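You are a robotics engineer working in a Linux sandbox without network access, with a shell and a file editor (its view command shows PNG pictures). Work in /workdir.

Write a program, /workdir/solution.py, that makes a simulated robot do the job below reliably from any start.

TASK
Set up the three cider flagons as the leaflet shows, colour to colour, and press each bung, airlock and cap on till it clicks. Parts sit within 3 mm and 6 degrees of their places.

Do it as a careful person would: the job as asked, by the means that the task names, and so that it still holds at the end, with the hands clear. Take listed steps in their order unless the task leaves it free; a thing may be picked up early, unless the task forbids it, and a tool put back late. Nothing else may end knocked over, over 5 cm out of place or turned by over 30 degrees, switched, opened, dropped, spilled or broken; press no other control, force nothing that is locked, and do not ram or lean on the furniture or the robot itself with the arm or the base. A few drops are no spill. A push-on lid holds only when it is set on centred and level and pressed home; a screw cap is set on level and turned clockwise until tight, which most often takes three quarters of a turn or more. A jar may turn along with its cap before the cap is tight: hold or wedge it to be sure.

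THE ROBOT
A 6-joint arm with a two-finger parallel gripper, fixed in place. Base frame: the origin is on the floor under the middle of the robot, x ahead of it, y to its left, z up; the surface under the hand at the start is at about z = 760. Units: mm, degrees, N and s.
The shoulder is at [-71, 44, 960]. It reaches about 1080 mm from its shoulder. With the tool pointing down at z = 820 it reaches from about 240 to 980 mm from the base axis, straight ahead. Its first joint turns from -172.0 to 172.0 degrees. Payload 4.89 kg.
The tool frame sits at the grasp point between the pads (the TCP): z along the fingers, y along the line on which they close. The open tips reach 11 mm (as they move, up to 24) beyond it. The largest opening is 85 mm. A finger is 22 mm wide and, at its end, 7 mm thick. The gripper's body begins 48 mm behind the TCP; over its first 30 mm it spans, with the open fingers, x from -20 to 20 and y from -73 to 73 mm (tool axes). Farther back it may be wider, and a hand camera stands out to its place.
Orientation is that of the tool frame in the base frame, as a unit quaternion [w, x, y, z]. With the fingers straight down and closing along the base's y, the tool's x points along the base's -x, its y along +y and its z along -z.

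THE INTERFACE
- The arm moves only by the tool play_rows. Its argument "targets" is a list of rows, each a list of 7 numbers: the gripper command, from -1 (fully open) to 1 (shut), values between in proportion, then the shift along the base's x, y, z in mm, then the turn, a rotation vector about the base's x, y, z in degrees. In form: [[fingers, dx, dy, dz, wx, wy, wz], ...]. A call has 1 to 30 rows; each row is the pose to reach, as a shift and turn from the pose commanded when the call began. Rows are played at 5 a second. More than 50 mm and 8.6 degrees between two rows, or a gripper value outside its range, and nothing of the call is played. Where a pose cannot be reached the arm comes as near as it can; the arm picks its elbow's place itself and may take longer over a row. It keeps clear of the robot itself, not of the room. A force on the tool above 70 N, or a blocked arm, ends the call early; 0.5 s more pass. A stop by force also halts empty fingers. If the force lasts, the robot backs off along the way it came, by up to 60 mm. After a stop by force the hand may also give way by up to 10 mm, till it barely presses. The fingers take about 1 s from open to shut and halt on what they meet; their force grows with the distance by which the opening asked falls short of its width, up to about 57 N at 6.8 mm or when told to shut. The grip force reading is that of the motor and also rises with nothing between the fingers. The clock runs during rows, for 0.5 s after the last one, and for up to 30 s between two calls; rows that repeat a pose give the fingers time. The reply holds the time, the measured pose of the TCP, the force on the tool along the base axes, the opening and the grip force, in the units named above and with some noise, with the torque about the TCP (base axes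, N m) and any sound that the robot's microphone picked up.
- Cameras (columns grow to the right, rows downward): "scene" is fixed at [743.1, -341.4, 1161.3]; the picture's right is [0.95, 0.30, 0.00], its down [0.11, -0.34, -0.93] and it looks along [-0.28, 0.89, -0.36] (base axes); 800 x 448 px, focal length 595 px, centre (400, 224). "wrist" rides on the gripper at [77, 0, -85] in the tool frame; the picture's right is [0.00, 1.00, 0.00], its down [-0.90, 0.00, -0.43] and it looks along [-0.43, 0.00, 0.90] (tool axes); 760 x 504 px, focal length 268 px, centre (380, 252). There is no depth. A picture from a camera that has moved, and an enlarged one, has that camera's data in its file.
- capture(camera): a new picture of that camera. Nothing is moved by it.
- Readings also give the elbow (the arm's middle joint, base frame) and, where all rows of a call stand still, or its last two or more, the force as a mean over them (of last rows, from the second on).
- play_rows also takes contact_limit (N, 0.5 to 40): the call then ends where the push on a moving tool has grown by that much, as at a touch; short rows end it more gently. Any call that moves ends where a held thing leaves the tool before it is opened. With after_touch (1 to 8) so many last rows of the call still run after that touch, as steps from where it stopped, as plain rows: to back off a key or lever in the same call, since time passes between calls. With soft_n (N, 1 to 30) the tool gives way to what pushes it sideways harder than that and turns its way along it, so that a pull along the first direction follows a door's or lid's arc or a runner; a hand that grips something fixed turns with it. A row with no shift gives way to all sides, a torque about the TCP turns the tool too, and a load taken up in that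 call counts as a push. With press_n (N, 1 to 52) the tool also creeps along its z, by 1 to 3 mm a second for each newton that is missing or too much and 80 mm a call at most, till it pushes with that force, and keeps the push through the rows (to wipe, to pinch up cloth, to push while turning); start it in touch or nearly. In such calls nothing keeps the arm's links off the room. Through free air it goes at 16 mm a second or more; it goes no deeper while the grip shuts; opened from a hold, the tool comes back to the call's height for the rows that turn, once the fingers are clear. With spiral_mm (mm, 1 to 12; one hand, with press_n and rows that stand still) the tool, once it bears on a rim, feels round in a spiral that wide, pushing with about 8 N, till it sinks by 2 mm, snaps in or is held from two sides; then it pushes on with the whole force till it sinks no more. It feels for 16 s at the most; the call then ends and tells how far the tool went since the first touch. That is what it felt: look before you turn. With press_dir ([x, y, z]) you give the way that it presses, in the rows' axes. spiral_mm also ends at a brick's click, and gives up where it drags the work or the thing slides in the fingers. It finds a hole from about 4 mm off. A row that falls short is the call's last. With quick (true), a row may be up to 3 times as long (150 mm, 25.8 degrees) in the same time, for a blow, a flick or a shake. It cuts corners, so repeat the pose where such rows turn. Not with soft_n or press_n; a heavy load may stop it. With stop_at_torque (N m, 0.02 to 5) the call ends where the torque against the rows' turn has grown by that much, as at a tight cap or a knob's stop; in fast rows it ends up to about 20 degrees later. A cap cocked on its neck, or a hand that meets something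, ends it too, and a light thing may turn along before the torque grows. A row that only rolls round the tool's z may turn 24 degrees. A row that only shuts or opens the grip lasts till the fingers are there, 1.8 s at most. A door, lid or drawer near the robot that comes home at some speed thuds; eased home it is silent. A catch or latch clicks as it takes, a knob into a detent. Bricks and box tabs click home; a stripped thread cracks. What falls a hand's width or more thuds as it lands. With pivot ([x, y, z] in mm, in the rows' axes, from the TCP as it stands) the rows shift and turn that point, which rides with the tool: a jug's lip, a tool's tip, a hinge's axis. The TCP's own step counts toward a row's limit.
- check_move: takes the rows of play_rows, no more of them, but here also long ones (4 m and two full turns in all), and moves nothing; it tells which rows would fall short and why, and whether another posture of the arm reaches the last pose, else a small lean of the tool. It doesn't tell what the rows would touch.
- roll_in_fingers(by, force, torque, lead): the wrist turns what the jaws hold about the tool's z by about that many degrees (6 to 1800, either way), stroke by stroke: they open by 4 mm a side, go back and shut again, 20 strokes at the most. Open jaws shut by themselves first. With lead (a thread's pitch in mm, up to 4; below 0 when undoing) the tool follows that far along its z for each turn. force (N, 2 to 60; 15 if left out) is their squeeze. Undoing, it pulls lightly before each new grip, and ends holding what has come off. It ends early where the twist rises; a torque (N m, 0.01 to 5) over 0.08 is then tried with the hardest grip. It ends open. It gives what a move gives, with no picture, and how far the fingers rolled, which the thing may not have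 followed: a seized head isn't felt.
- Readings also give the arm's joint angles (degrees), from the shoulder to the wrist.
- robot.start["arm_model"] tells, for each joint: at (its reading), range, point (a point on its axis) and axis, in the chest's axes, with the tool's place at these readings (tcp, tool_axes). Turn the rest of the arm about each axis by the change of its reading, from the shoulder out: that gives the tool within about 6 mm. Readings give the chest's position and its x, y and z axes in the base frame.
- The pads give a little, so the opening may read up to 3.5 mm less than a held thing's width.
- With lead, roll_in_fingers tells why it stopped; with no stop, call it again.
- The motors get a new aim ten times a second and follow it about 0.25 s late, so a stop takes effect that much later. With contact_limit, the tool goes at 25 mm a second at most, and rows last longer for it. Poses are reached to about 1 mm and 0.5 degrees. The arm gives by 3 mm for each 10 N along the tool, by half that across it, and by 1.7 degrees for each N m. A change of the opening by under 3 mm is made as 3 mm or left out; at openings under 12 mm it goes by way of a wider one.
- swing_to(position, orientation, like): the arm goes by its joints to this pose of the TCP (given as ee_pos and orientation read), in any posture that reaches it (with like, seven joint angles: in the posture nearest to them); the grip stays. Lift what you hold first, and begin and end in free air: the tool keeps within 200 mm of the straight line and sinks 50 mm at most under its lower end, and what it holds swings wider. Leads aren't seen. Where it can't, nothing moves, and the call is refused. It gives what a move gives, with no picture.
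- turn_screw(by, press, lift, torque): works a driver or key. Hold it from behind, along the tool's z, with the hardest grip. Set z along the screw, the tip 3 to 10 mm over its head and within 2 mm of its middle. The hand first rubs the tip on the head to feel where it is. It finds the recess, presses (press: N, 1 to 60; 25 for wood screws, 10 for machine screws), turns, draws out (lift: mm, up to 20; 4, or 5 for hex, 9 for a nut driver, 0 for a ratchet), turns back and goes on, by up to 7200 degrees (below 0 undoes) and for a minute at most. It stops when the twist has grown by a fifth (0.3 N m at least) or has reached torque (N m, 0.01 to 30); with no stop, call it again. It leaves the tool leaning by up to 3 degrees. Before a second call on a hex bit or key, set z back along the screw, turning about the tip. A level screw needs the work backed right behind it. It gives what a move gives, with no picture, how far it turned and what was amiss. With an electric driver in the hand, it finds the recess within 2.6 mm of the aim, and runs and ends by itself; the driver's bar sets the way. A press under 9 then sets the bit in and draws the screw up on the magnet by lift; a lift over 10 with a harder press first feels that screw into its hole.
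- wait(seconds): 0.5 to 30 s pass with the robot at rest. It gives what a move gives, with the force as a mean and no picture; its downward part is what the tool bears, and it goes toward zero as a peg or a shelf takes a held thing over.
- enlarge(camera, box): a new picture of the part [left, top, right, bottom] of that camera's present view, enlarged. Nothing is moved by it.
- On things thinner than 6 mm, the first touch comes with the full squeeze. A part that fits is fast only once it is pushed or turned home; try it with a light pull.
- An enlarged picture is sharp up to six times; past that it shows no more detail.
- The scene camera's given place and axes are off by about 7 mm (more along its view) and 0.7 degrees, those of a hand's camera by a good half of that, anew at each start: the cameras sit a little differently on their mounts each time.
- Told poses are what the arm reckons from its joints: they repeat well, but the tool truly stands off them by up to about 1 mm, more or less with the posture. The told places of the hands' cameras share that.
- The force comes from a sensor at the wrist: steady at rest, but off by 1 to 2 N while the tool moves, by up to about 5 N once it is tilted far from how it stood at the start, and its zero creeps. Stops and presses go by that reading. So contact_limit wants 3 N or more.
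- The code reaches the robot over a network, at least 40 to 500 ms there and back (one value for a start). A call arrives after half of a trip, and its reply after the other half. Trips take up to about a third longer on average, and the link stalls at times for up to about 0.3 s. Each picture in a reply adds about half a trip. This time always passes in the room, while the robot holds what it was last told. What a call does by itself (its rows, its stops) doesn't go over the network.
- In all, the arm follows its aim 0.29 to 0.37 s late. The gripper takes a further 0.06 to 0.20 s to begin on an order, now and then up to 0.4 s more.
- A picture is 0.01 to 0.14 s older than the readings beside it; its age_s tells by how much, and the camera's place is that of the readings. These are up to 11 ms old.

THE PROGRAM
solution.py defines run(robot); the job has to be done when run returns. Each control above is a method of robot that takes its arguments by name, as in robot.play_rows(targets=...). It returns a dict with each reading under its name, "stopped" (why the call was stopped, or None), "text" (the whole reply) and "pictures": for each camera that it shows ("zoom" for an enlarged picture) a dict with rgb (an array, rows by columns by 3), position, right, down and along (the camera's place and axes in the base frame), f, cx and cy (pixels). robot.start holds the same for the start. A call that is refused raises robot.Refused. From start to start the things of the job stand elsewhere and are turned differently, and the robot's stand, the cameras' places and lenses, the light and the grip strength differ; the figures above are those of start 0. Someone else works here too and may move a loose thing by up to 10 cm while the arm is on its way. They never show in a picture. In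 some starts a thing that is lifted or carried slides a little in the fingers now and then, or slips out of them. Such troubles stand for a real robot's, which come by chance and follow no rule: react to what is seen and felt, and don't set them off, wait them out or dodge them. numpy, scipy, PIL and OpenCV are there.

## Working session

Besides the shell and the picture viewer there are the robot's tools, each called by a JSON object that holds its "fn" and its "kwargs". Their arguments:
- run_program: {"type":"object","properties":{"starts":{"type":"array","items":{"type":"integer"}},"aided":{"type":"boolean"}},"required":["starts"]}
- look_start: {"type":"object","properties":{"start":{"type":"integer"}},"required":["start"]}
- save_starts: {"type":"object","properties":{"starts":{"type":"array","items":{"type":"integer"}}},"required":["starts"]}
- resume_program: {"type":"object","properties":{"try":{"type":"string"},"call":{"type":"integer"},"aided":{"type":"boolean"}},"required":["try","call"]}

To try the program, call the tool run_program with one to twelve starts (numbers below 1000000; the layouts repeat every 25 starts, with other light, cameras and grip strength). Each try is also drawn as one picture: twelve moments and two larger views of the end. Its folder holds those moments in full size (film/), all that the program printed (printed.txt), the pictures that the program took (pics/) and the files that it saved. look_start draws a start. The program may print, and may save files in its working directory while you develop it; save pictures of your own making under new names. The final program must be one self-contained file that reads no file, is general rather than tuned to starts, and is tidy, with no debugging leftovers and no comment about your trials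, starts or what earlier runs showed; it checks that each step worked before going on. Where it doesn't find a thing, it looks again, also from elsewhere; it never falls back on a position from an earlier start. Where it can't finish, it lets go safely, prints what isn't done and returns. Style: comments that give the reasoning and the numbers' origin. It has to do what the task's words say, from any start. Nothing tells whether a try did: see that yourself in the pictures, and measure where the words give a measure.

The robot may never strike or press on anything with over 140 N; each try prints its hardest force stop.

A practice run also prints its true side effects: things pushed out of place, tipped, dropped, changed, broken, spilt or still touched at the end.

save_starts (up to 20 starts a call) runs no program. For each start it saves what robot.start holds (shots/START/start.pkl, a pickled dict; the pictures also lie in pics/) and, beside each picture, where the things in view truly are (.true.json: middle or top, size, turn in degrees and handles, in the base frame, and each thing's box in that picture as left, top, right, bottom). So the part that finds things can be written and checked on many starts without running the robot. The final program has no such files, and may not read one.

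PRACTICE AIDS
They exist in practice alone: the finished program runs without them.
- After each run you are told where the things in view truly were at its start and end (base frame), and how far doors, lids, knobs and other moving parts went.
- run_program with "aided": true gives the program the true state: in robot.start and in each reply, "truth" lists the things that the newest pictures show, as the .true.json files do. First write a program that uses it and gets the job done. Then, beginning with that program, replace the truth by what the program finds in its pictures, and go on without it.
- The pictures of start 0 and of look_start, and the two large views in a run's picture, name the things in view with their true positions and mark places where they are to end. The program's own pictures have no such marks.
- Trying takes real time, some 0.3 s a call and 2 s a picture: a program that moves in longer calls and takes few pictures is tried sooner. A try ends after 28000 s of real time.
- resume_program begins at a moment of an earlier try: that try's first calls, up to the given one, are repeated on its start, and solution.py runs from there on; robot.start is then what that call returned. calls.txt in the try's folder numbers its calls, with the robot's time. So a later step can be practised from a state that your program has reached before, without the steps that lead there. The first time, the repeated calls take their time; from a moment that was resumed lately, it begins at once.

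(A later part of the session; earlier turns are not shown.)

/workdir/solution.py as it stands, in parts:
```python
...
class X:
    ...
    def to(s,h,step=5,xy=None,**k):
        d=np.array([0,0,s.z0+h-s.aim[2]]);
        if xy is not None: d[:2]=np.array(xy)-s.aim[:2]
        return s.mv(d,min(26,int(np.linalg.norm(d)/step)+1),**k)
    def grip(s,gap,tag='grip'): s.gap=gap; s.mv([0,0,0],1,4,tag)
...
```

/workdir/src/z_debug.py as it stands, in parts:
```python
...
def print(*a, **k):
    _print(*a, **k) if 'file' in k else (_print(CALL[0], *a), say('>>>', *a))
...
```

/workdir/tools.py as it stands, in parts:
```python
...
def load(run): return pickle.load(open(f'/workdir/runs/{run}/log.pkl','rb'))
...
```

```bash
cd /workdir; cat runs/022_start3/x.txt | sed 's/\.0,/,/g; s/\.0\]/]/g'; python - <<'E'
import pickle
for r in ('013','014'):
    L=pickle.load(open(f'/workdir/runs/{r}_start3/log.pkl','rb'))
    for p in L:
        print(r,[(t['name'][:4],t['centre'],t['yaw'],t['tilt']) for t in p.get('truth',[]) if t['name'] in('bung','stoneware flagon') and abs(t['centre'][0]-730)<8 and abs(t['centre'][1]-484)<8])
E
```

```text
grip xy [576.2 638.7] h -0.1 F [-0.5  0.4 -0.2] gap 30.7/12 
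wiggle 0.7 [] {'ston': ([577, 638, 813], -48, 0), 'bung': ([577, 638, 882], -157, 0)}
wiggle 1.4 ['heard: snap'] {'ston': ([577, 637, 814], -51, 0), 'bung': ([577, 637, 882], -147, 1)}
wiggle 2.2 [] {'ston': ([576, 637, 814], -51, 0), 'bung': ([577, 637, 882], -147, 1)}
0 {'ston': ([577, 638, 814], -48, 0), 'bung': ([577, 638, 882], -142, 0)} rel -94.0 -0.04 []
1 {'ston': ([576, 638, 813], -44, 0), 'bung': ([576, 638, 881], -137, 0)} rel -93.0 -0.05 []
2 {'ston': ([576, 638, 813], -44, 0), 'bung': ([576, 638, 881], -132, 0)} rel -88.0 -0.08 []
3 {'ston': ([576, 638, 813], -44, 0), 'bung': ([576, 638, 881], -127, 0)} rel -83.0 -0.1 []
4 {'ston': ([576, 638, 813], -40, 0), 'bung': ([576, 638, 881], -122, 0)} rel -82.0 -0.05 []
5 {'ston': ([576, 638, 813], -35, 0), 'bung': ([576, 638, 881], -117, 0)} rel -82.0 -0.06 []
6 {'ston': ([576, 638, 813], -30, 0), 'bung': ([576, 638, 881], -112, 0)} rel -82.0 -0.06 []
7 {'ston': ([576, 638, 813], -25, 0), 'bung': ([576, 638, 881], -107, 0)} rel -82.0 -0.09 []
8 {'ston': ([576, 638, 813], -20, 0), 'bung': ([576, 638, 881], -102, 0)} rel -82.0 -0.09 []
9 {'ston': ([576, 638, 813], -15, 0), 'bung': ([576, 638, 881], -97, 0)} rel -82.0 -0.05 []
10 {'ston': ([576, 638, 813], -10, 0), 'bung': ([576, 638, 881], -92, 0)} rel -82.0 -0.05 []
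11 {'ston': ([576, 638, 813], -5, 0), 'bung': ([576, 638, 881], -87, 0)} rel -82.0 -0.08 []
12 {'ston': ([576, 638, 813], 0, 0), 'bung': ([576, 638, 881], -82, 0)} rel -82.0 -0.07 []
13 {'ston': ([576, 638, 813], 5, 0), 'bung': ([576, 638, 881], -77, 0)} rel -82.0 -0.07 []
14 {'ston': ([576, 638, 813], 10, 0), 'bung': ([576, 638, 881], -72, 0)} rel -82.0 -0.06 []
15 {'ston': ([576, 637, 813], 15, 0), 'bung': ([576, 637, 881], -67, 0)} rel -82.0 -0.09 []
16 {'ston': ([576, 637, 813], 20, 0), 'bung': ([576, 637, 881], -62, 0)} rel -82.0 -0.09 []
17 {'ston': ([576, 637, 813], 25, 0), 'bung': ([576, 637, 881], -57, 0)} rel -82.0 -0.08 []
18 {'ston': ([577, 637, 813], 30, 0), 'bung': ([577, 637, 881], -52, 0)} rel -82.0 -0.01 []
19 {'ston': ([576, 637, 813], 35, 0), 'bung': ([576, 637, 881], -47, 0)} rel -82.0 -0.07 []
20 {'ston': ([576, 637, 813], 40, 0), 'bung': ([576, 637, 881], -42, 0)} rel -82.0 -0.09 []
21 {'ston': ([577, 638, 813], 45, 0), 'bung': ([577, 638, 881], -37, 0)} rel -82.0 -0.03 []
22 {'ston': ([577, 638, 813], 50, 0), 'bung': ([577, 638, 881], -32, 0)} rel -82.0 -0.07 []
23 {'ston': ([577, 638, 813], 55, 0), 'bung': ([577, 638, 881], -27, 0)} rel -82.0 -0.06 []
24 {'ston': ([576, 638, 814], 60, 0), 'bung': ([576, 638, 881], -22, 0)} rel -82.0 -0.03 []
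25 {'ston': ([577, 637, 813], 65, 0), 'bung': ([577, 637, 881], -17, 0)} rel -82.0 -0.08 []
26 {'ston': ([577, 637, 813], 70, 0), 'bung': ([577, 637, 881], -12, 0)} rel -82.0 -0.09 []
27 {'ston': ([577, 637, 813], 75, 0), 'bung': ([577, 637, 881], -7, 0)} rel -82.0 -0.04 []
28 {'ston': ([577, 637, 813], 80, 0), 'bung': ([577, 637, 881], -2, 0)} rel -82.0 -0.06 []
29 {'ston': ([577, 637, 814], 83, 0), 'bung': ([577, 637, 881], 3, 0)} rel -80.0 -0.17 []
30 {'ston': ([577, 637, 813], 86, 0), 'bung': ([577, 637, 881], 6, 0)} rel -80.0 -0.11 []
31 {'ston': ([577, 637, 814], 90, 0), 'bung': ([577, 637, 881], 10, 0)} rel -80.0 -0.1 []
32 {'ston': ([577, 637, 814], 95, 0), 'bung': ([578, 637, 881], 15, 0)} rel -80.0 -0.14 []
33 {'ston': ([577, 637, 814], 99, 0), 'bung': ([577, 637, 881], 19, 0)} rel -80.0 -0.1 []
34 {'ston': ([578, 637, 814], 102, 0), 'bung': ([578, 637, 882], 22, 0)} rel -80.0 -0.1 []
35 {'ston': ([577, 637, 814], 106, 0), 'bung': ([578, 637, 881], 27, 0)} rel -79.0 -0.13 []
grip xy [576.6 638.4] h 0.3 F [-0.8  0.1  0.2] gap 40.3/0 
{'ston': ([577, 637, 813], 106, 0), 'bung': ([577, 637, 881], 27, 0)}
013 [('ston', [730.0, 484.0, 814.0], -44.0, 0), ('bung', [731.0, 484.0, 892.0], -36.0, 4)]
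013 [('ston', [730.0, 484.0, 813.0], -44.0, 0), ('bung', [729.0, 486.0, 889.0], -35.0, 34)]
013 [('ston', [730.0, 484.0, 813.0], -44.0, 0), ('bung', [730.0, 484.0, 887.0], -46.0, 2)]
013 [('ston', [730.0, 484.0, 813.0], -44.0, 0), ('bung', [730.0, 484.0, 886.0], -46.0, 0)]
013 [('ston', [730.0, 484.0, 813.0], -44.0, 0), ('bung', [730.0, 484.0, 885.0], -46.0, 0)]
013 [('ston', [730.0, 484.0, 813.0], -44.0, 0), ('bung', [730.0, 484.0, 881.0], -46.0, 0)]
013 [('ston', [730.0, 484.0, 813.0], -44.0, 0), ('bung', [730.0, 484.0, 881.0], -46.0, 0)]
014 [('ston', [730.0, 484.0, 813.0], -44.0, 0), ('bung', [727.0, 483.0, 887.0], -24.0, 23)]
014 [('ston', [730.0, 484.0, 813.0], -44.0, 0), ('bung', [727.0, 483.0, 887.0], -24.0, 23)]
014 [('ston', [730.0, 485.0, 813.0], -43.0, 0), ('bung', [730.0, 485.0, 881.0], -37.0, 0)]
014 [('ston', [730.0, 485.0, 813.0], -43.0, 0), ('bung', [730.0, 485.0, 881.0], -37.0, 0)]
014 [('ston', [730.0, 485.0, 813.0], -43.0, 0), ('bung', [730.0, 485.0, 881.0], -37.0, 0)]
014 [('ston', [730.0, 485.0, 813.0], -43.0, 0), ('bung', [730.0, 485.0, 881.0], -37.0, 0)]
014 [('ston', [730.0, 485.0, 813.0], -43.0, 0), ('bung', [730.0, 485.0, 881.0], -37.0, 0)]
014 [('ston', [730.0, 485.0, 813.0], -43.0, 0), ('bung', [730.0, 485.0, 881.0], -37.0, 0)]
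```

```bash
cd /workdir
(cat old/xh.py; cat <<'E'
def run(robot):
    x=X(robot,19,905.9,(576.6,638.9)); g=1-2*19/85
    def yaws():
        t=robot.capture(camera='wrist').get('truth',[])
        y={q['name'][:4]:(q['centre'],q['yaw'],q['tilt']) for q in t if q['name'] in('bung','stoneware flagon') and np.hypot(q['centre'][0]-x.xy[0],q['centre'][1]-x.xy[1])<15}
        return y,(y['bung'][1]-y['ston'][1]+180)%360-180 if len(y)==2 else None
    def tw(angles,dz=0,tag='tw',**k):
        x.last=robot.play_rows(targets=[[g,0,0,dz,0,0,a] for a in angles],**k); x.aim[2]+=dz
        h=[l for l in x.last['text'].splitlines() if l.startswith('heard')]; x.heard+=h
        if tag: x.p(tag,np.array(x.last['ee_pos'][:2]),'h %.1f F'%x.h,np.array(x.last['force']),x.last['wrist_torque'][2],h,x.last['stopped'],yaws())
    tw([-10,-20,-22,-22])
    for off in ((0,0),(1,0),(0,1.2),(-1.2,0),(0,-1.5),(1.5,1),(0,0)):
        x.to(19,xy=np.add((577.1,638.7),off)); x.p('OFF',off)
        for k in range(4):
            x.to(-4,step=2,contact_limit=5.,tag='down')
            if x.h<2.5: break
            tw([0,-6,0,6,0,0],-3)
            if x.h<2.5: break
    x.to(0.3); x.heard=[]
    tw([-7,-14,-20,-20])
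    for i in range(22):
        tw([-2,-2])
        if x.heard: break
    tw([-5,-10,-10]); x.grip(45); x.p(yaws())
E
) > solution.py
```

```text
(no output)
```

{"fn": "resume_program", "kwargs": {"try": "015_start3", "call": 185, "aided": true}}

```text
start 3: the program ran to its end; ended at 497 s after 48 calls; force stops 0; side effects: none; picture: runs/023_start3/film.png
truly, at the start (base frame, mm): stoneware flagon middle [502.0, 720.0, 807.0], turned -4.0 degrees; stoneware flagon middle [594.0, 844.0, 807.0], turned -130.0 degrees; stoneware flagon middle [324.0, 557.0, 807.0], turned -1.0 degrees; bung middle [745.0, 295.0, 753.0], turned -57.0 degrees; airlock middle [592.0, 376.0, 756.0], turned -177.0 degrees; dust cap middle [689.0, 340.0, 746.0], turned -11.0 degrees; bung middle [400.0, 473.0, 753.0], turned -47.0 degrees; airlock middle [451.0, 489.0, 756.0], turned -151.0 degrees; dust cap middle [894.0, 309.0, 746.0], turned -173.0 degrees; bung middle [782.0, 552.0, 753.0], turned 7.0 degrees; airlock middle [613.0, 417.0, 756.0], turned -142.0 degrees; dust cap middle [680.0, 206.0, 746.0], turned -178.0 degrees; apple middle [105.0, 630.0, 792.0], turned 130.0 degrees; apple middle [169.0, 694.0, 791.0], turned -145.0 degrees; quince middle [258.0, 774.0, 801.0], turned 44.0 degrees
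truly, at the end (base frame, mm): stoneware flagon middle [576.0, 638.0, 813.0], turned -38.0 degrees; stoneware flagon middle [652.0, 561.0, 813.0], turned -44.0 degrees; stoneware flagon middle [728.0, 485.0, 813.0], turned -45.0 degrees; bung middle [576.0, 639.0, 881.0], turned 142.0 degrees; airlock middle [592.0, 376.0, 756.0], turned -177.0 degrees; dust cap middle [689.0, 340.0, 746.0], turned -11.0 degrees; bung middle [400.0, 473.0, 753.0], turned -47.0 degrees; airlock middle [451.0, 489.0, 756.0], turned -151.0 degrees; dust cap middle [894.0, 309.0, 746.0], turned -173.0 degrees; airlock middle [613.0, 417.0, 756.0], turned -142.0 degrees; dust cap middle [680.0, 206.0, 746.0], turned -178.0 degrees; cider flagons leaflet middle [923.0, 632.0, 873.0], turned -42.0 degrees; airlock stand middle [815.0, 413.0, 755.0], turned -45.0 degrees; quince middle [258.0, 774.0, 801.0], turned 44.0 degrees; tumbler middle [466.0, 1018.0, 808.0], turned -45.0 degrees; apple middle [169.0, 694.0, 791.0], turned -145.0 degrees
```

```bash
cd /workdir; cat runs/023_start3/x.txt | sed "s/\.0,/,/g; s/\.0\]/]/g; s/stopped in row//; s/: the force on the tool//; s/'ston': //; s/'bung': //; s/None//"
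```

```text
tw [577.  638.9] h 20.5 F [-0.6  0.  -0.1] 0.01 []  ({([576, 638, 813], -47, 0), ([577, 638, 901], -176, 0)}, -129.0)
OFF (0, 0)
down xy [576.7 638.1] h 0.1 F [0.  0.3 0.3] gap 29.3/50  13
OFF (1, 0)
down xy [577.4 638.6] h 10.5 F [-1.4  0.1 -0.5] gap 29.3/49  8 
tw [577.5 638.9] h 10.0 F [-2.4 -1.5  3.1] 0.02 []  ({([577, 638, 814], -46, 0), ([578, 639, 891], -177, 2)}, -131.0)
down xy [577.5 638.8] h 0.5 F [-0.8  0.5  1.5] gap 29.3/48  7 
OFF (0, 1.2)
down xy [577.1 639.4] h 9.9 F [ 0.  -0.3 -0.2] gap 29.3/48  8 
tw [576.9 639.5] h 7.0 F [-1.2 -0.8 -0.3] 0.05 []  ({([577, 638, 813], -46, 0), ([577, 639, 888], -177, 1)}, -131.0)
down xy [576.8 639.3] h 0.4 F [-1.2  0.  -0.5] gap 29.3/48  7 
OFF (-1.2, 0)
down xy [576.4 639.4] h 0.4 F [-0.8  0.2  0. ] gap 29.3/48  13
OFF (0, -1.5)
down xy [577.2 637.5] h 0.4 F [-0.5  0.6  0.7] gap 29.3/48  13
OFF (1.5, 1)
down xy [578.1 639.2] h 10.8 F [-0.5  0.4 -0.3] gap 28.8/48  7 
tw [578.  639.5] h 10.4 F [-3.  -0.3  3.2] 0.02 []  ({([577, 638, 814], -47, 0), ([578, 639, 891], -177, 1)}, -130.0)
down xy [577.7 639.2] h 10.0 F [-1.9 -0.1  0.6] gap 28.8/48  3 
tw [578.4 639.6] h 7.0 F [-2.8 -0.7  0.4] 0.03 []  ({([577, 638, 814], -46, 0), ([578, 639, 888], -178, 1)}, -132.0)
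down xy [577.8 639.2] h 0.7 F [-1.7 -0.9 -0.3] gap 28.8/48  7 
OFF (0, 0)
down xy [577.4 638.7] h 9.8 F [-0.5  0.3 -0.6] gap 28.8/47  8 
tw [577.3 638.8] h 6.9 F [ 0.   0.1 -0.4] 0.01 []  ({([577, 638, 813], -46, 0), ([578, 638, 888], -178, 1)}, -132.0)
down xy [577.3 638.8] h 0.6 F [-0.2  0.7  0.7] gap 28.8/48  7 
tw [577.  638.9] h 0.6 F [-0.6  0.7 -1.2] 0.02 []  ({([577, 638, 813], -46, 0), ([577, 638, 881], 162, 1)}, -152.0)
tw [577.  638.9] h 0.6 F [-0.1  0.  -0.2] 0.03 []  ({([577, 638, 813], -46, 0), ([577, 638, 881], 160, 1)}, -154.0)
tw [577.  638.9] h 0.6 F [-0.8  0.4 -0.2] 0.03 []  ({([577, 638, 813], -46, 0), ([577, 638, 881], 158, 1)}, -156.0)
tw [577. 639.] h 0.6 F [-0.1  0.5  0.4] 0.04 []  ({([577, 638, 813], -46, 0), ([577, 639, 881], 156, 1)}, -158.0)
tw [577. 639.] h 0.6 F [ 0.1 -0.4 -0.3] 0.03 []  ({([577, 638, 813], -46, 0), ([577, 639, 881], 154, 1)}, -160.0)
tw [576.9 639. ] h 0.6 F [-0.7  0.2 -0.2] 0.02 ['heard: snap']  ({([577, 638, 813], -46, 0), ([577, 639, 881], 152, 1)}, -162.0)
tw [576.7 639.3] h 0.8 F [-3.6 -0.1  2.3] 0.12 []  ({([577, 639, 814], -38, 0), ([577, 639, 881], 142, 1)}, -180.0)
grip xy [577.9 639.2] h -0.3 F [-0.9  0.3 -0.2] gap 44.9/0 
({([576, 638, 813], -38, 0), ([576, 639, 881], 142, 0)}, -180.0)
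```

```bash
cd /workdir && ls && cat build.sh && wc -l src/*.py && cat src/a_base.py
```

```text
__pycache__
build.sh
dev.py
dims.py
found.pkl
mont.py
mount0.npy
old
pics
runs
shots
solution.py
src
start0
t.py
t2.py
t3.py
t4.py
t5.py
t6.py
t7.py
t8.py
tools.py
v
#!/bin/bash
cd /workdir; cat src/[a-h]_*.py > solution.py; [ "$1" = dev ] && cat src/z_debug.py >> solution.py; python -m py_compile solution.py; wc -l solution.py
  250 src/a_base.py
  154 src/b_shapes.py
  266 src/c_see.py
  266 src/d_find.py
  281 src/e_plan.py
  254 src/f_bench.py
  359 src/g_job.py
   76 src/z_debug.py
 1906 total
from collections import Counter
from copy import copy
from functools import cache
from itertools import combinations, islice, permutations, product, takewhile
from typing import NamedTuple

import cv2
import numpy as np
from scipy import ndimage
from scipy.spatial import ConvexHull
from scipy.spatial.transform import Rotation

# ------------------------------------------------------------------------------------------
# Small geometry. Lengths are mm, angles degrees, forces N. A pose is a pair (point, axes).
# ------------------------------------------------------------------------------------------

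UP = np.array([0.0, 0.0, 1.0])


class Trouble(Exception):
    """A step did not work; the message says what was seen or felt."""


def unit(v):
    return np.asarray(v, float) / np.linalg.norm(v)


def turn(rotvec):
    return Rotation.from_rotvec(np.asarray(rotvec, float), degrees=True).as_matrix()


def rotvec(matrix):
    return Rotation.from_matrix(matrix).as_rotvec(degrees=True)


def heading(degrees):
    return np.array([np.cos(np.radians(degrees)), np.sin(np.radians(degrees)), 0.0])


def heading_of(v):
    return np.degrees(np.arctan2(v[1], v[0]))


def wrap(degrees):
    return (degrees + 180.0) % 360.0 - 180.0


def angle_between(a, b):
    return np.degrees(np.arctan2(np.linalg.norm(np.cross(a, b)), np.dot(a, b)))


def axes_about(axis):
    """Right-handed axes (as columns) whose third is the given direction."""
    first = unit(np.cross(axis, UP if abs(axis[2]) < 0.9 else [0.0, 1.0, 0.0]))
    return np.column_stack([first, np.cross(axis, first), axis])


def shortest_turn(a, b):
    """The least rotation that takes direction a to direction b."""
    normal = np.cross(a, b)
    if np.linalg.norm(normal) < 1e-9:
        normal = axes_about(a)[:, 0]
    return turn(unit(normal) * angle_between(a, b))


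def tool_down(yaw, lean=0.0):
    """Tool axes with the fingers down and the camera looking toward the heading `yaw`.
    A positive lean tips the hand toward that heading, which raises the camera."""
    return turn(UP * yaw) @ np.diag([-1.0, 1.0, -1.0]) @ turn([0.0, lean, 0.0])


def between(a, b, share):
    """The pose that share of the straight way from pose a to pose b."""
    return a[0] + share * (b[0] - a[0]), turn(share * rotvec(b[1] @ a[1].T)) @ a[1]


def shifted(pose, by):
    return pose[0] + by, pose[1]


def compose(outer, inner):
    return outer[0] + outer[1] @ inner[0], outer[1] @ inner[1]


def inverse(pose):
    return -pose[1].T @ pose[0], pose[1].T


# ------------------------------------------------------------------------------------------
# The arm
# ------------------------------------------------------------------------------------------

FULL_GAP = 85.0


def tip_reach(gap):
    """How far the fingertips stand out beyond the TCP: each finger swings on a 57 mm link,
    which gives the 11 mm (open) to 24 mm (nearly shut) of the gripper's description."""
    return 24.4 - 57.0 + np.sqrt(57.0 ** 2 - (gap / 2 - 5.4) ** 2)


class Kinematics:
    """Closed-form kinematics from robot.start["arm_model"], for planning only. All motion stays
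    in the posture of the start (elbow up, wrist not flipped), so no singular pose is crossed."""

    def __init__(self, start):
        model = start["arm_model"]
        real = [0, 1, 3, 4, 5, 6]                      # the model's third joint is a dummy
        points = np.array(model["point"])[real] + start["chest position"]
        side = np.array(model["axis"][1])
        in_plane = points - np.outer((points - points[0]) @ side, side)
        self.base = points[0]
        self.upper = np.linalg.norm(in_plane[2] - in_plane[1])
        self.fore = np.linalg.norm(in_plane[3] - in_plane[2])
        self.side_shoulder, self.side_fore, _, self.side_wrist = (points[1:5] - points[0]) @ side
        along, out = np.array(model["axis"][6]), -np.array(model["axis"][5])
        self.wrist = (points[5] - points[4]) @ out
        self.hand = (np.add(model["tcp"], start["chest position"]) - points[4]) @ along
        self.limits = np.array(model["range"])[real]
        # Stay 4 degrees inside the stops, 12 short of the stretched elbow and 18 from the
        # wrist's singular poses: near these, small steps of the tool need large ones of the joints.
        self.limits += [4.0, -4.0]
        self.limits[2, 0] = max(self.limits[2, 0], 12.0)
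        self.limits[4] = [18.0, 162.0]

    def joints(self, pose, slack=0.0):
        """The six joint angles for a tool pose, or None where it is out of reach."""
        point, axes = pose
        along = axes[:, 2]
        centre = point - self.hand * along - self.base
        radius = np.hypot(centre[0], centre[1])
        if radius < self.side_wrist + 60:
            return None
        q1 = wrap(heading_of(centre) - np.degrees(np.arcsin(self.side_wrist / radius)))
        ahead = heading(q1)
        side = np.array([-ahead[1], ahead[0], 0.0])
        out = np.cross(along, side)
        q5 = np.degrees(np.arctan2(np.linalg.norm(out), along @ side))
        out /= np.linalg.norm(out) + 1e-12
        wrist = centre - self.wrist * out
        r, z = wrist @ ahead, wrist[2]
        cosine = (r * r + z * z - self.upper ** 2 - self.fore ** 2) / (2 * self.upper * self.fore)
        if abs(cosine) > 1:
            return None
        bend = np.arccos(cosine)
        q2 = np.degrees(np.arctan2(r, z) - np.arctan2(self.fore * np.sin(bend),
                                                      self.upper + self.fore * cosine))
        q3 = np.degrees(bend)
        q4 = q2 + q3 + np.degrees(np.arctan2(out[2], out @ ahead))
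        q6 = np.degrees(np.arctan2(axes[:, 0] @ np.cross(out, along), -axes[:, 0] @ out))
        q = np.array([q1, q2, q3, q4, q5, q6])
        inside = np.all(q >= self.limits[:, 0] - slack) and np.all(q <= self.limits[:, 1] + slack)
        return q if inside else None

    def _chain(self, q):
        s, c = np.sin(np.radians(q)), np.cos(np.radians(q))
        ahead, side = np.array([c[0], s[0], 0.0]), np.array([-s[0], c[0], 0.0])
        fore, rise = np.radians(q[1] + q[2]), np.radians(q[3] - q[1] - q[2])
        elbow = self.base + self.upper * (s[1] * ahead + c[1] * UP)
        wrist = elbow + self.fore * (np.sin(fore) * ahead + np.cos(fore) * UP)
        out = np.cos(rise) * ahead + np.sin(rise) * UP
        along = c[4] * side - s[4] * np.cross(out, side)
        centre = wrist + self.side_wrist * side + self.wrist * out
        x = -c[5] * out + s[5] * np.cross(out, along)
        pose = centre + self.hand * along, np.column_stack([x, np.cross(along, x), along])
        return pose, side, elbow, wrist, out, centre

    def pose(self, q):
        return self._chain(q)[0]

    def balls(self, q):
        """The arm behind the gripper as balls (centres, radii), after the housings' outlines."""
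        pose, side, elbow, wrist, out, centre = self._chain(q)
        along, bend = pose[1][:, 2], wrist + self.side_wrist * side
        links = [(self.base + self.side_shoulder * side, elbow + self.side_shoulder * side, 62, 7),
                 (elbow - 10 * side, elbow + (self.side_shoulder + 25) * side, 68, 4),
                 (elbow + self.side_fore * side, wrist + self.side_fore * side, 48, 10),
                 (wrist - 25 * side, bend, 50, 5),
                 (bend - 30 * out, centre, 50, 5),
                 (centre - 30 * along, centre + 80 * along, 48, 5)]
        centres = np.vstack([np.linspace(a, b, n) for a, b, _, n in links])
        return centres, np.concatenate([np.full(n, float(r)) for _, _, r, n in links])


class Arm:
    """Absolute moves on top of play_rows, which counts from the pose last commanded."""

    def __init__(self, robot):
        self.robot = robot
        self.kinematics = Kinematics(robot.start)
        self.reading = robot.start
        self.aim = self.pose
        self.opening = FULL_GAP
        self.clicked = False

    @property
    def pose(self):
        w, x, y, z = self.reading["orientation"]
        return np.array(self.reading["ee_pos"], float), Rotation.from_quat([x, y, z, w]).as_matrix()

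    @property
    def gap(self):
        return self.reading["finger_gap"]

    @property
    def force(self):
        return np.array(self.reading.get("mean force") or self.reading["force"], float)

    def _take(self, reading):
        self.reading = reading
        self.clicked |= any(line.startswith("heard:") and ("snap" in line or "click" in line)
                            for line in reading["text"].splitlines())

    def follow(self, poses, step=45.0, rest=0, **options):
        """Goes straight from pose to pose, `step` mm and 8 degrees a row at most, and stands
        still for `rest` rows. Returns why it was stopped, or None."""
        rows, last = [], self.aim
        for pose in poses:
            count = int(np.ceil(max(np.linalg.norm(pose[0] - last[0]) / step,
                                    np.linalg.norm(rotvec(pose[1] @ last[1].T)) / 8.0, 1e-6)))
            rows += [between(last, pose, (i + 1) / count) for i in range(count)]
            last = pose
        rows += [last] * rest
        fingers = float(np.clip(1 - 2 * self.opening / FULL_GAP, -1, 1))
        while rows:
            # 20 rows keep a call's turn under 180 degrees; the still rows stay with the last call.
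            count = 20 if len(rows) > 20 + rest else len(rows)
            part, rows = rows[:count], rows[count:]
            targets = [[fingers, *(p - self.aim[0]).tolist(), *rotvec(r @ self.aim[1].T).tolist()]
                       for p, r in part]
            self._take(self.robot.play_rows(targets=targets, **options))
            if self.reading["stopped"]:
                self.aim = self.pose                   # a stop makes the pose reached the aim
                return self.reading["stopped"]
            self.aim = part[-1]
        return None

    def rest(self, rows=3):
        return self.follow([], rest=rows)

    def open_to(self, opening):
        self.opening = float(np.clip(opening, 0, FULL_GAP))
        self.rest(3)

    def home_in(self, pose):
        """Takes out the millimetre or so by which the arm misses its aim."""
        for _ in range(3):
            miss = pose[0] - self.pose[0]
            if np.linalg.norm(miss[:2]) > 0.25:
                self.follow([shifted(self.aim, miss)], rest=1)
```

```bash
cd /workdir && cat src/g_job.py
```

```text
# ------------------------------------------------------------------------------------------
# The job
# ------------------------------------------------------------------------------------------

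# By how much the opening asked falls short of the width. 4 to 5 mm give about 25 N, which holds
# thin plastic without harm; rubber gives way and needs 12 mm for that. The full flagon gets all.
SQUEEZE = {"flagon": 12.0, "bung": 12.0, "airlock": 5.0, "cap": 4.5}
# The push with which a part is set in, less than makes it slide in that grip, and how deep it
# then is at the least if it has found its way in.
SET_IN = {"flagon": (5.0, 9.0), "bung": (10.0, 5.0), "airlock": (6.0, 12.0), "cap": (8.0, 4.0)}
# Where to feel for the way in, one try after the other: the chamfers catch about 1.5 mm.
FEELERS = [np.zeros(3)] * 2 + [1.8 * heading(a) for a in (0, 180, 90, 270)]
# Shut fingertips press on the middle; for the airlock's open cup they part, to bear on its rim.
PRESS_GAP = {"bung": 0, "airlock": 22, "cap": 0}
HARDEST_PRESS = 55.0         # push fits take up to 45 N; the robot stops by itself at 70
TRIES = 7


class Job(Bench):
    def __init__(self, robot):
        super().__init__(robot)
        self.tries, self.searches, self.parked = Counter(), Counter(), Counter()
        self.handy = {}              # (colour, kind): where a part was when it was found easy to fit
        self.way_back = None         # where the held part came from

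    # -- choosing the next step

    def work(self):
        self.find_furniture()
        while True:
            # A set goes no further than its first part that has been given up.
            wanted = [key for colour in COLOURS for key in takewhile(
                lambda key: self.tries[key] < TRIES,
                [(colour, kind) for kind in KINDS if (colour, kind) not in self.home])]
            if not wanted:
                return
            wanted.sort(key=lambda key: (KINDS.index(key[1]), self.tries[key] // 3))
            due = wanted[0]
            # A part that is not due yet may come to light as the table empties, or be in the way.
            lost = [key for key in wanted if key not in self.loose
                    and (key == due or self.searches[key] < 2 + self.tries[due])]
            try:
                if lost:
                    self.tries[due] += due in lost
                    self.searches.update(lost)
                    self.search(max(self.searches[key] for key in lost) - 1)
                    self.searches = Counter({key: self.searches[key] for key in self.missing()})
                elif awkward := [key for key in wanted if key in self.loose and self.is_awkward(key)]:
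                    key = min(awkward, key=lambda key: self.parked[key])
                    self.parked[key] += 1
                    self.park(key)
                else:
                    self.tries[due] += 1
                    self.set_up(due)
            except Trouble as trouble:
                print(f"Trying again: {trouble}")
                self.recover()

    def seat(self, colour, kind):
        """The pose of a part that is home."""
        tray = self.table.tray
        label = next(thing for thing in self.fixed if thing.colour == colour)
        well = tray.world([WELL_PITCH * round(tray.local(label.middle)[0] / WELL_PITCH), 0, 0])
        x, y, _ = self.stacks[colour].pose[0] if colour in self.stacks else well
        return np.array([x, y, self.table.level + SEATED[kind]]), turn(UP * self.front)

    def is_on_seat(self, part):
        off = part.pose[0] - self.seat(part.colour, part.kind)[0]
        return (np.hypot(*off[:2]) < 3 and angle_between(part.axis, UP) < 8
                and -4 < off[2] < MOUTH[part.kind] - SEATED[part.kind] - 1)

    def relief_at_turn_of(self, part):
        """The room as it will be when the part's turn has come, at its fullest."""
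        rank = KINDS.index(part.kind)
        stacks = [Thing("flagon", colour, self.seat(colour, "flagon"), stack_shape(count))
                  for colour in COLOURS if (count := rank + (colour != part.colour))]
        later = [other for other in self.loose.values()
                 if other is not part and KINDS.index(other.kind) >= rank]
        return self.table.relief(self.fixed + stacks + later)

    def plan_seating(self, part, relief, limit=30.0):
        def before_leaflet(tool):                      # its drawings have the parts' own colours
            return 0.7 * max(0.0, tool[1][:, 0] @ heading(self.front))
        return plan_transfer(self.kinematics, part, self.seat(part.colour, part.kind), relief, limit,
                             (None, before_leaflet))

    def is_awkward(self, key):
        """Whether a small part lies in a flagon's way, or will be hard to fit from where it lies."""
        part = self.loose[key]
        if (part.kind == "flagon" or self.parked[key] >= 5 or self.is_on_seat(part)
                or np.linalg.norm(self.handy.get(key, np.inf) - part.middle) < 5):
            return False
        points = part.world(np.vstack([piece.points for piece in part.pieces]))
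        wells = [self.seat(colour, "flagon")[0] for colour in COLOURS if colour not in self.stacks]
        if any(np.hypot(*(points - well)[:, :2].T).min() < WELL_RADIUS + 7 for well in wells):
            return True
        # A grasp that costs under 11 has 2 mm or more to spare all round.
        if not self.plan_seating(part, self.relief_at_turn_of(part), 30.0 if self.parked[key] else 11.0):
            return True
        self.handy[key] = part.middle
        return False

    # -- laying parts aside

    def free_spots(self, part):
        """Spots on the mat with room for the hand, the roomiest first."""
        plan, level = self.table.coarse, self.table.level
        stacks = [Thing("flagon", colour, self.seat(colour, "flagon"), stack_shape(4)) for colour in COLOURS]
        heights = self.table.relief(self.things(part) + stacks).grown[0][::plan.cell, ::plan.cell] - level
        low, tall = (plan.cell * ndimage.distance_transform_edt(heights < h) for h in (3, 60))
        points = plan.points(level)
        reach = np.hypot(*(points - self.kinematics.base)[..., :2].T).T
        worth = (np.minimum(low, 80) + 0.4 * np.minimum(tall, 170)
                 - 0.05 * np.linalg.norm(points - self.middle, axis=2)
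                 - 0.3 * np.maximum(np.abs(reach - 600) - 180, 0))
        worth[low < part.size + 12] = -np.inf
        while worth.max() > -np.inf:
            spot = points[np.unravel_index(np.argmax(worth), worth.shape)]
            worth[np.linalg.norm(points - spot, axis=2) < 70] = -np.inf
            yield spot

    def plan_parking(self, part):
        """A pose on the mat from which the part is easy to fit, and the transfer to it, or None."""
        # Airlocks only rest safely on their side, and a part on its head takes two quarter turns.
        lying = part.kind == "airlock" or angle_between(part.axis, UP) > 125
        axes = [heading(a) for a in range(0, 360, 45)] if lying else [UP]
        relief, later = self.table.relief(self.things(part)), self.relief_at_turn_of(part)
        best, least = None, 45.0
        for spot in islice(self.free_spots(part), 4):
            for axis in axes:
                point = spot + (RADIUS[part.kind] * UP - LENGTH[part.kind] / 2 * axis) * lying
                goal = point, axes_about(axis)
                onward = self.plan_seating(part.at(goal), later, min(least, 16.0))
                there = onward and plan_transfer(self.kinematics, part, goal, relief,
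                                                 min(least - onward.cost - 0.5, 30.0))
                if there:
                    best, least = (goal, there), there.cost + onward.cost
            if best:
                break
        return best

    def park(self, key):
        """Lays a part on a free spot; where the fingers have no room for that, its nearest neighbour."""
        part = self.inspect(key)
        plan = self.plan_parking(part)
        if not plan:
            near = {other: np.linalg.norm(self.loose[other].middle - part.middle) - self.loose[other].size
                    for other in self.loose if other != key}
            for other in sorted((other for other in near if near[other] < 100), key=near.get):
                if self.plan_parking(self.loose[other]):
                    part = self.inspect(other)
                    plan = self.plan_parking(part)
                    break
        if not plan:
            raise Trouble(f"there is no room to take hold of the {part}")
        goal, transfer = plan
        self.take(part, transfer)
        self.lay_down(goal, transfer.leave, transfer.leave_opening)

    # -- handling

    def take(self, part, transfer):
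        arm, kind = self.arm, part.kind
        arm.open_to(transfer.take_opening)
        self.go(backed_off(transfer.take, BACK_OFF))
        # A last look, for the part may have been moved while the arm was on its way.
        view, others = self.look(part), self.things(part)
        seen = part.at(part.pose)
        seen.freedom = np.minimum(part.freedom, [2.0, 2.0, 0.5, 1.0, 1.0, 2.0])
        refit(seen, [view], others, 4)
        if support(seen, [view], others)[0] < 0.3 or np.linalg.norm(seen.middle - part.middle) > 3:
            raise Trouble(f"the {part} is no longer where it was seen")
        tool = compose(seen.pose, compose(inverse(part.pose), transfer.take))
        self.move([backed_off(tool, BACK_OFF)], rest=1)
        miss = backed_off(tool, BACK_OFF)[0] - arm.pose[0]
        stop = arm.follow([shifted(tool, miss)], step=4.0, contact_limit=5.0)
        if stop and np.linalg.norm(arm.pose[0] - tool[0]) > 2.5:
            arm.follow([backed_off(arm.aim, BACK_OFF)])
            raise Trouble(f"the fingers met something on their way to the {part}")
        arm.open_to(transfer.width - SQUEEZE[kind])
        if not self.grips() or arm.gap > transfer.width + 3:
            gap = arm.gap
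            arm.open_to(transfer.take_opening)
            arm.follow([backed_off(arm.aim, BACK_OFF)])
            raise Trouble(f"the fingers shut to {gap:.0f} mm on the {part}")
        # The flat pads bring the part's axis, or its middle if taken end to end, midway between them.
        point, axes = compose(inverse(arm.pose), seen.pose)
        if abs(axes[1, 2]) < 0.5:
            squared = shortest_turn(axes[:, 2], unit(axes[:, 2] * [1, 0, 1])) @ axes
            pinch = UP * np.mean(GRIPPED[kind][:2])
            point, axes = (point + axes @ pinch) * [1, 0, 1] - squared @ pinch, squared
        self.held = self.loose.pop((part.colour, kind)).at((point, axes))
        self.way_back = seen.pose, tool, transfer.take_opening
        if seen.pose[0][2] > self.table.level + 100:   # it sat askew on a flagon, and can't go back there
            lowest = seen.world(np.vstack([piece.points for piece in seen.pieces]))[:, 2].min()
            move = next(self.free_spots(seen)) - [*seen.middle[:2], lowest]
            self.way_back = shifted(seen.pose, move), tool, transfer.take_opening
        self.move([shifted(arm.aim, 12 * UP)], step=4.0)
        self.move([shifted(arm.aim, (HOVER - 12) * UP)], step=15.0, rest=2)
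        self.look_at_held()

    def grips(self):
        return self.arm.gap > self.arm.opening + 1.2

    def look_at_held(self):
        """Measures how the part sits in the fingers, where it may have slid or swivelled."""
        if not self.grips():
            raise Trouble(f"the {self.held} has slipped out of the fingers")
        part = self.held.at(compose(self.arm.pose, self.held.pose))
        view = self.look(part)
        part.pose, part.freedom = compose(view.hand.pose, self.held.pose), IN_FINGERS
        refit(part, [view], self.things(), 6, axes=view.hand.pose[1])
        self.held.pose = compose(inverse(view.hand.pose), part.pose)

    def tool_for(self, goal, planned):
        """The tool's pose near the planned one that puts the held part's axis on the goal's."""
        axes = shortest_turn(planned[1] @ self.held.axis, goal[1][:, 2]) @ planned[1]
        return goal[0] - axes @ self.held.pose[0], axes

    def lower(self, tool, above, push):
        """Takes the tool to so far above a pose and lowers it till it bears with that push.
        Returns how far above the pose it has come to rest."""
        over = shifted(tool, above * UP)
        self.move([shifted(tool, HOVER * UP), over], step=15.0, rest=2)
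        self.arm.home_in(over)
        # The arm gives by 0.5 mm for each newton; 6 mm more allow for a part that has slid.
        self.arm.follow([shifted(self.arm.aim, -(above + 0.5 * push + 6) * UP)], step=2.0, contact_limit=push)
        if not self.grips():
            raise Trouble(f"the {self.held} has slipped out of the fingers")
        return self.arm.pose[0][2] - tool[0][2]

    def let_go(self, opening):
        part = self.held.at(compose(self.arm.pose, self.held.pose))
        self.arm.open_to(opening)
        self.held, self.loose[part.colour, part.kind] = None, part
        part.freedom = LOOSE
        self.move([backed_off(self.arm.aim, BACK_OFF)], step=10.0)

    def lay_down(self, goal, planned, opening):
        self.go(shifted(self.tool_for(goal, planned), HOVER * UP))
        self.look_at_held()
        self.lower(self.tool_for(goal, planned), 10.0, 4.0)
        self.let_go(opening)

    def recover(self):
        """Puts a part that is still held back where it was, and frees the hand."""
        if self.held and self.grips():
            try:
                self.lay_down(*self.way_back)
            except Trouble:
                if self.held:
                    self.arm.follow([shifted(self.arm.aim, -400 * UP)], step=4.0, contact_limit=4.0)
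                    self.let_go(self.arm.gap + 12)
        self.held = None

    # -- fitting

    def set_up(self, key):
        colour, kind = key
        part = self.inspect(key)
        if kind == "flagon":
            # The label has to face the front within 6 degrees; half of that is left for error.
            if self.is_on_seat(part) and abs(wrap(heading_of(part.pose[1][:, 0]) - self.front)) <= 3:
                self.stacks[colour] = self.loose.pop(key)
                self.home.add(key)
            else:
                self.set_in(part)
            return
        self.arm.clicked = False
        if not self.is_on_seat(part):
            self.set_in(part)
        self.press(key)

    def set_in(self, part):
        colour, kind = part.colour, part.kind
        transfer = self.plan_seating(part, self.table.relief(self.things(part)))
        if not transfer:
            self.handy.pop((colour, kind), None)
            raise Trouble(f"no grasp brings the {part} to its place")
        self.take(part, transfer)
        push, sure = SET_IN[kind]
        depth = MOUTH[kind] - SEATED[kind]
        self.go(shifted(self.tool_for(self.seat(colour, kind), transfer.leave), HOVER * UP))
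        for feeler in FEELERS:
            self.look_at_held()
            if colour in self.stacks:
                # Seen from the same spot as the held part, the arm's own error drops out.
                stack = self.stacks[colour]
                stack.freedom = np.array([1.0, 1.0, 0.0, 0.0, 0.0, 0.0])
                held = self.held.at(compose(self.arm.pose, self.held.pose))
                fit([stack], [self.look(stack)], [held, *self.things(stack)], reaches=(2, 1.5))
            tool = shifted(self.tool_for(self.seat(colour, kind), transfer.leave), feeler)
            if self.lower(tool, depth + 6, push) < depth - sure:
                return self.let_go(transfer.leave_opening)
            self.move([shifted(tool, HOVER * UP)], step=15.0, rest=2)
        raise Trouble(f"the {part} does not find its way in")

    def touch(self, tool, above):
        """Lowers the empty hand from so far above a pose. Returns how far above it it touched."""
        self.move([shifted(tool, above * UP)], step=8.0, rest=2)
        self.arm.home_in(shifted(tool, above * UP))
        self.arm.follow([shifted(self.arm.aim, -(above + 7) * UP)], step=2.0, contact_limit=4.0)
        return self.arm.pose[0][2] - tool[0][2]

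    def press(self, key):
        """Presses a part that sits on its seat straight down with the fingertips till it clicks.
        In the grip it would slide before that."""
        (colour, kind), arm = key, self.arm
        part, gap, play = self.loose[key], PRESS_GAP[kind], MOUTH[kind] - SEATED[kind]
        top = self.seat(colour, kind)[0] + UP * (LENGTH[kind] + tip_reach(gap))
        relief, now = self.table.relief(self.things()), self.kinematics.joints(arm.aim, slack=20)

        def cost(pose):
            joints = self.kinematics.joints(pose)
            return np.inf if joints is None else np.abs(joints - now).max() / 180 + tightness(
                self.kinematics, relief, [(shifted(pose, UP * (play + 10)), gap)])

        tool = min(((top, tool_down(yaw)) for yaw in range(0, 360, 15)), key=cost)
        self.move([shifted(arm.aim, UP * max(0.0, top[2] + play + 20 - arm.aim[0][2]))])
        arm.open_to(gap)
        self.go(shifted(tool, UP * (play + 10)))
        free, proud = arm.force[2], self.touch(tool, play + 10)
        if -4 < proud < play + 4 and not arm.clicked:
            # Each step of 2.5 mm adds about 5 N.
            while not arm.clicked and arm.force[2] - free < HARDEST_PRESS and arm.pose[0][2] > top[2] - 8:
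                if arm.follow([shifted(arm.aim, -2.5 * UP)], step=1.25, rest=1):
                    break
            if not arm.clicked:                        # the click may have come earlier, or gone unheard
                proud = self.touch(tool, play + 10)
        self.move([shifted(tool, UP * (play + 25))], step=8.0)
        if proud <= -4:
            del self.loose[key]
            raise Trouble(f"the {part} is not on its flagon")
        if not arm.clicked and proud > 2:
            raise Trouble(f"the {part} has not clicked; its top is {proud:.0f} mm above its place")
        del self.loose[key]
        self.home.add(key)
        self.stacks[colour] = Thing("flagon", colour, self.stacks[colour].pose,
                                    stack_shape(KINDS.index(kind) + 1))
        self.inspect_stack(colour)

    def withdraw(self):
        """Lifts the empty hand over the leaflet's height, clear of everything."""
        point, axes = self.arm.aim
        self.arm.follow([(np.array([*point[:2], max(point[2], TABLE_GUESS + 330)]), axes)], rest=2)


def run(robot):
    job = Job(robot)
    try:
        job.work()
    except (Trouble, robot.Refused) as trouble:
        print(f"Stopped: {trouble}")
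        job.recover()
    job.withdraw()
    undone = [f"{colour} {kind}" for kind in KINDS for colour in COLOURS if (colour, kind) not in job.home]
    print(f"Not in place: {', '.join(undone)}." if undone else "All three flagons are set up.")
```

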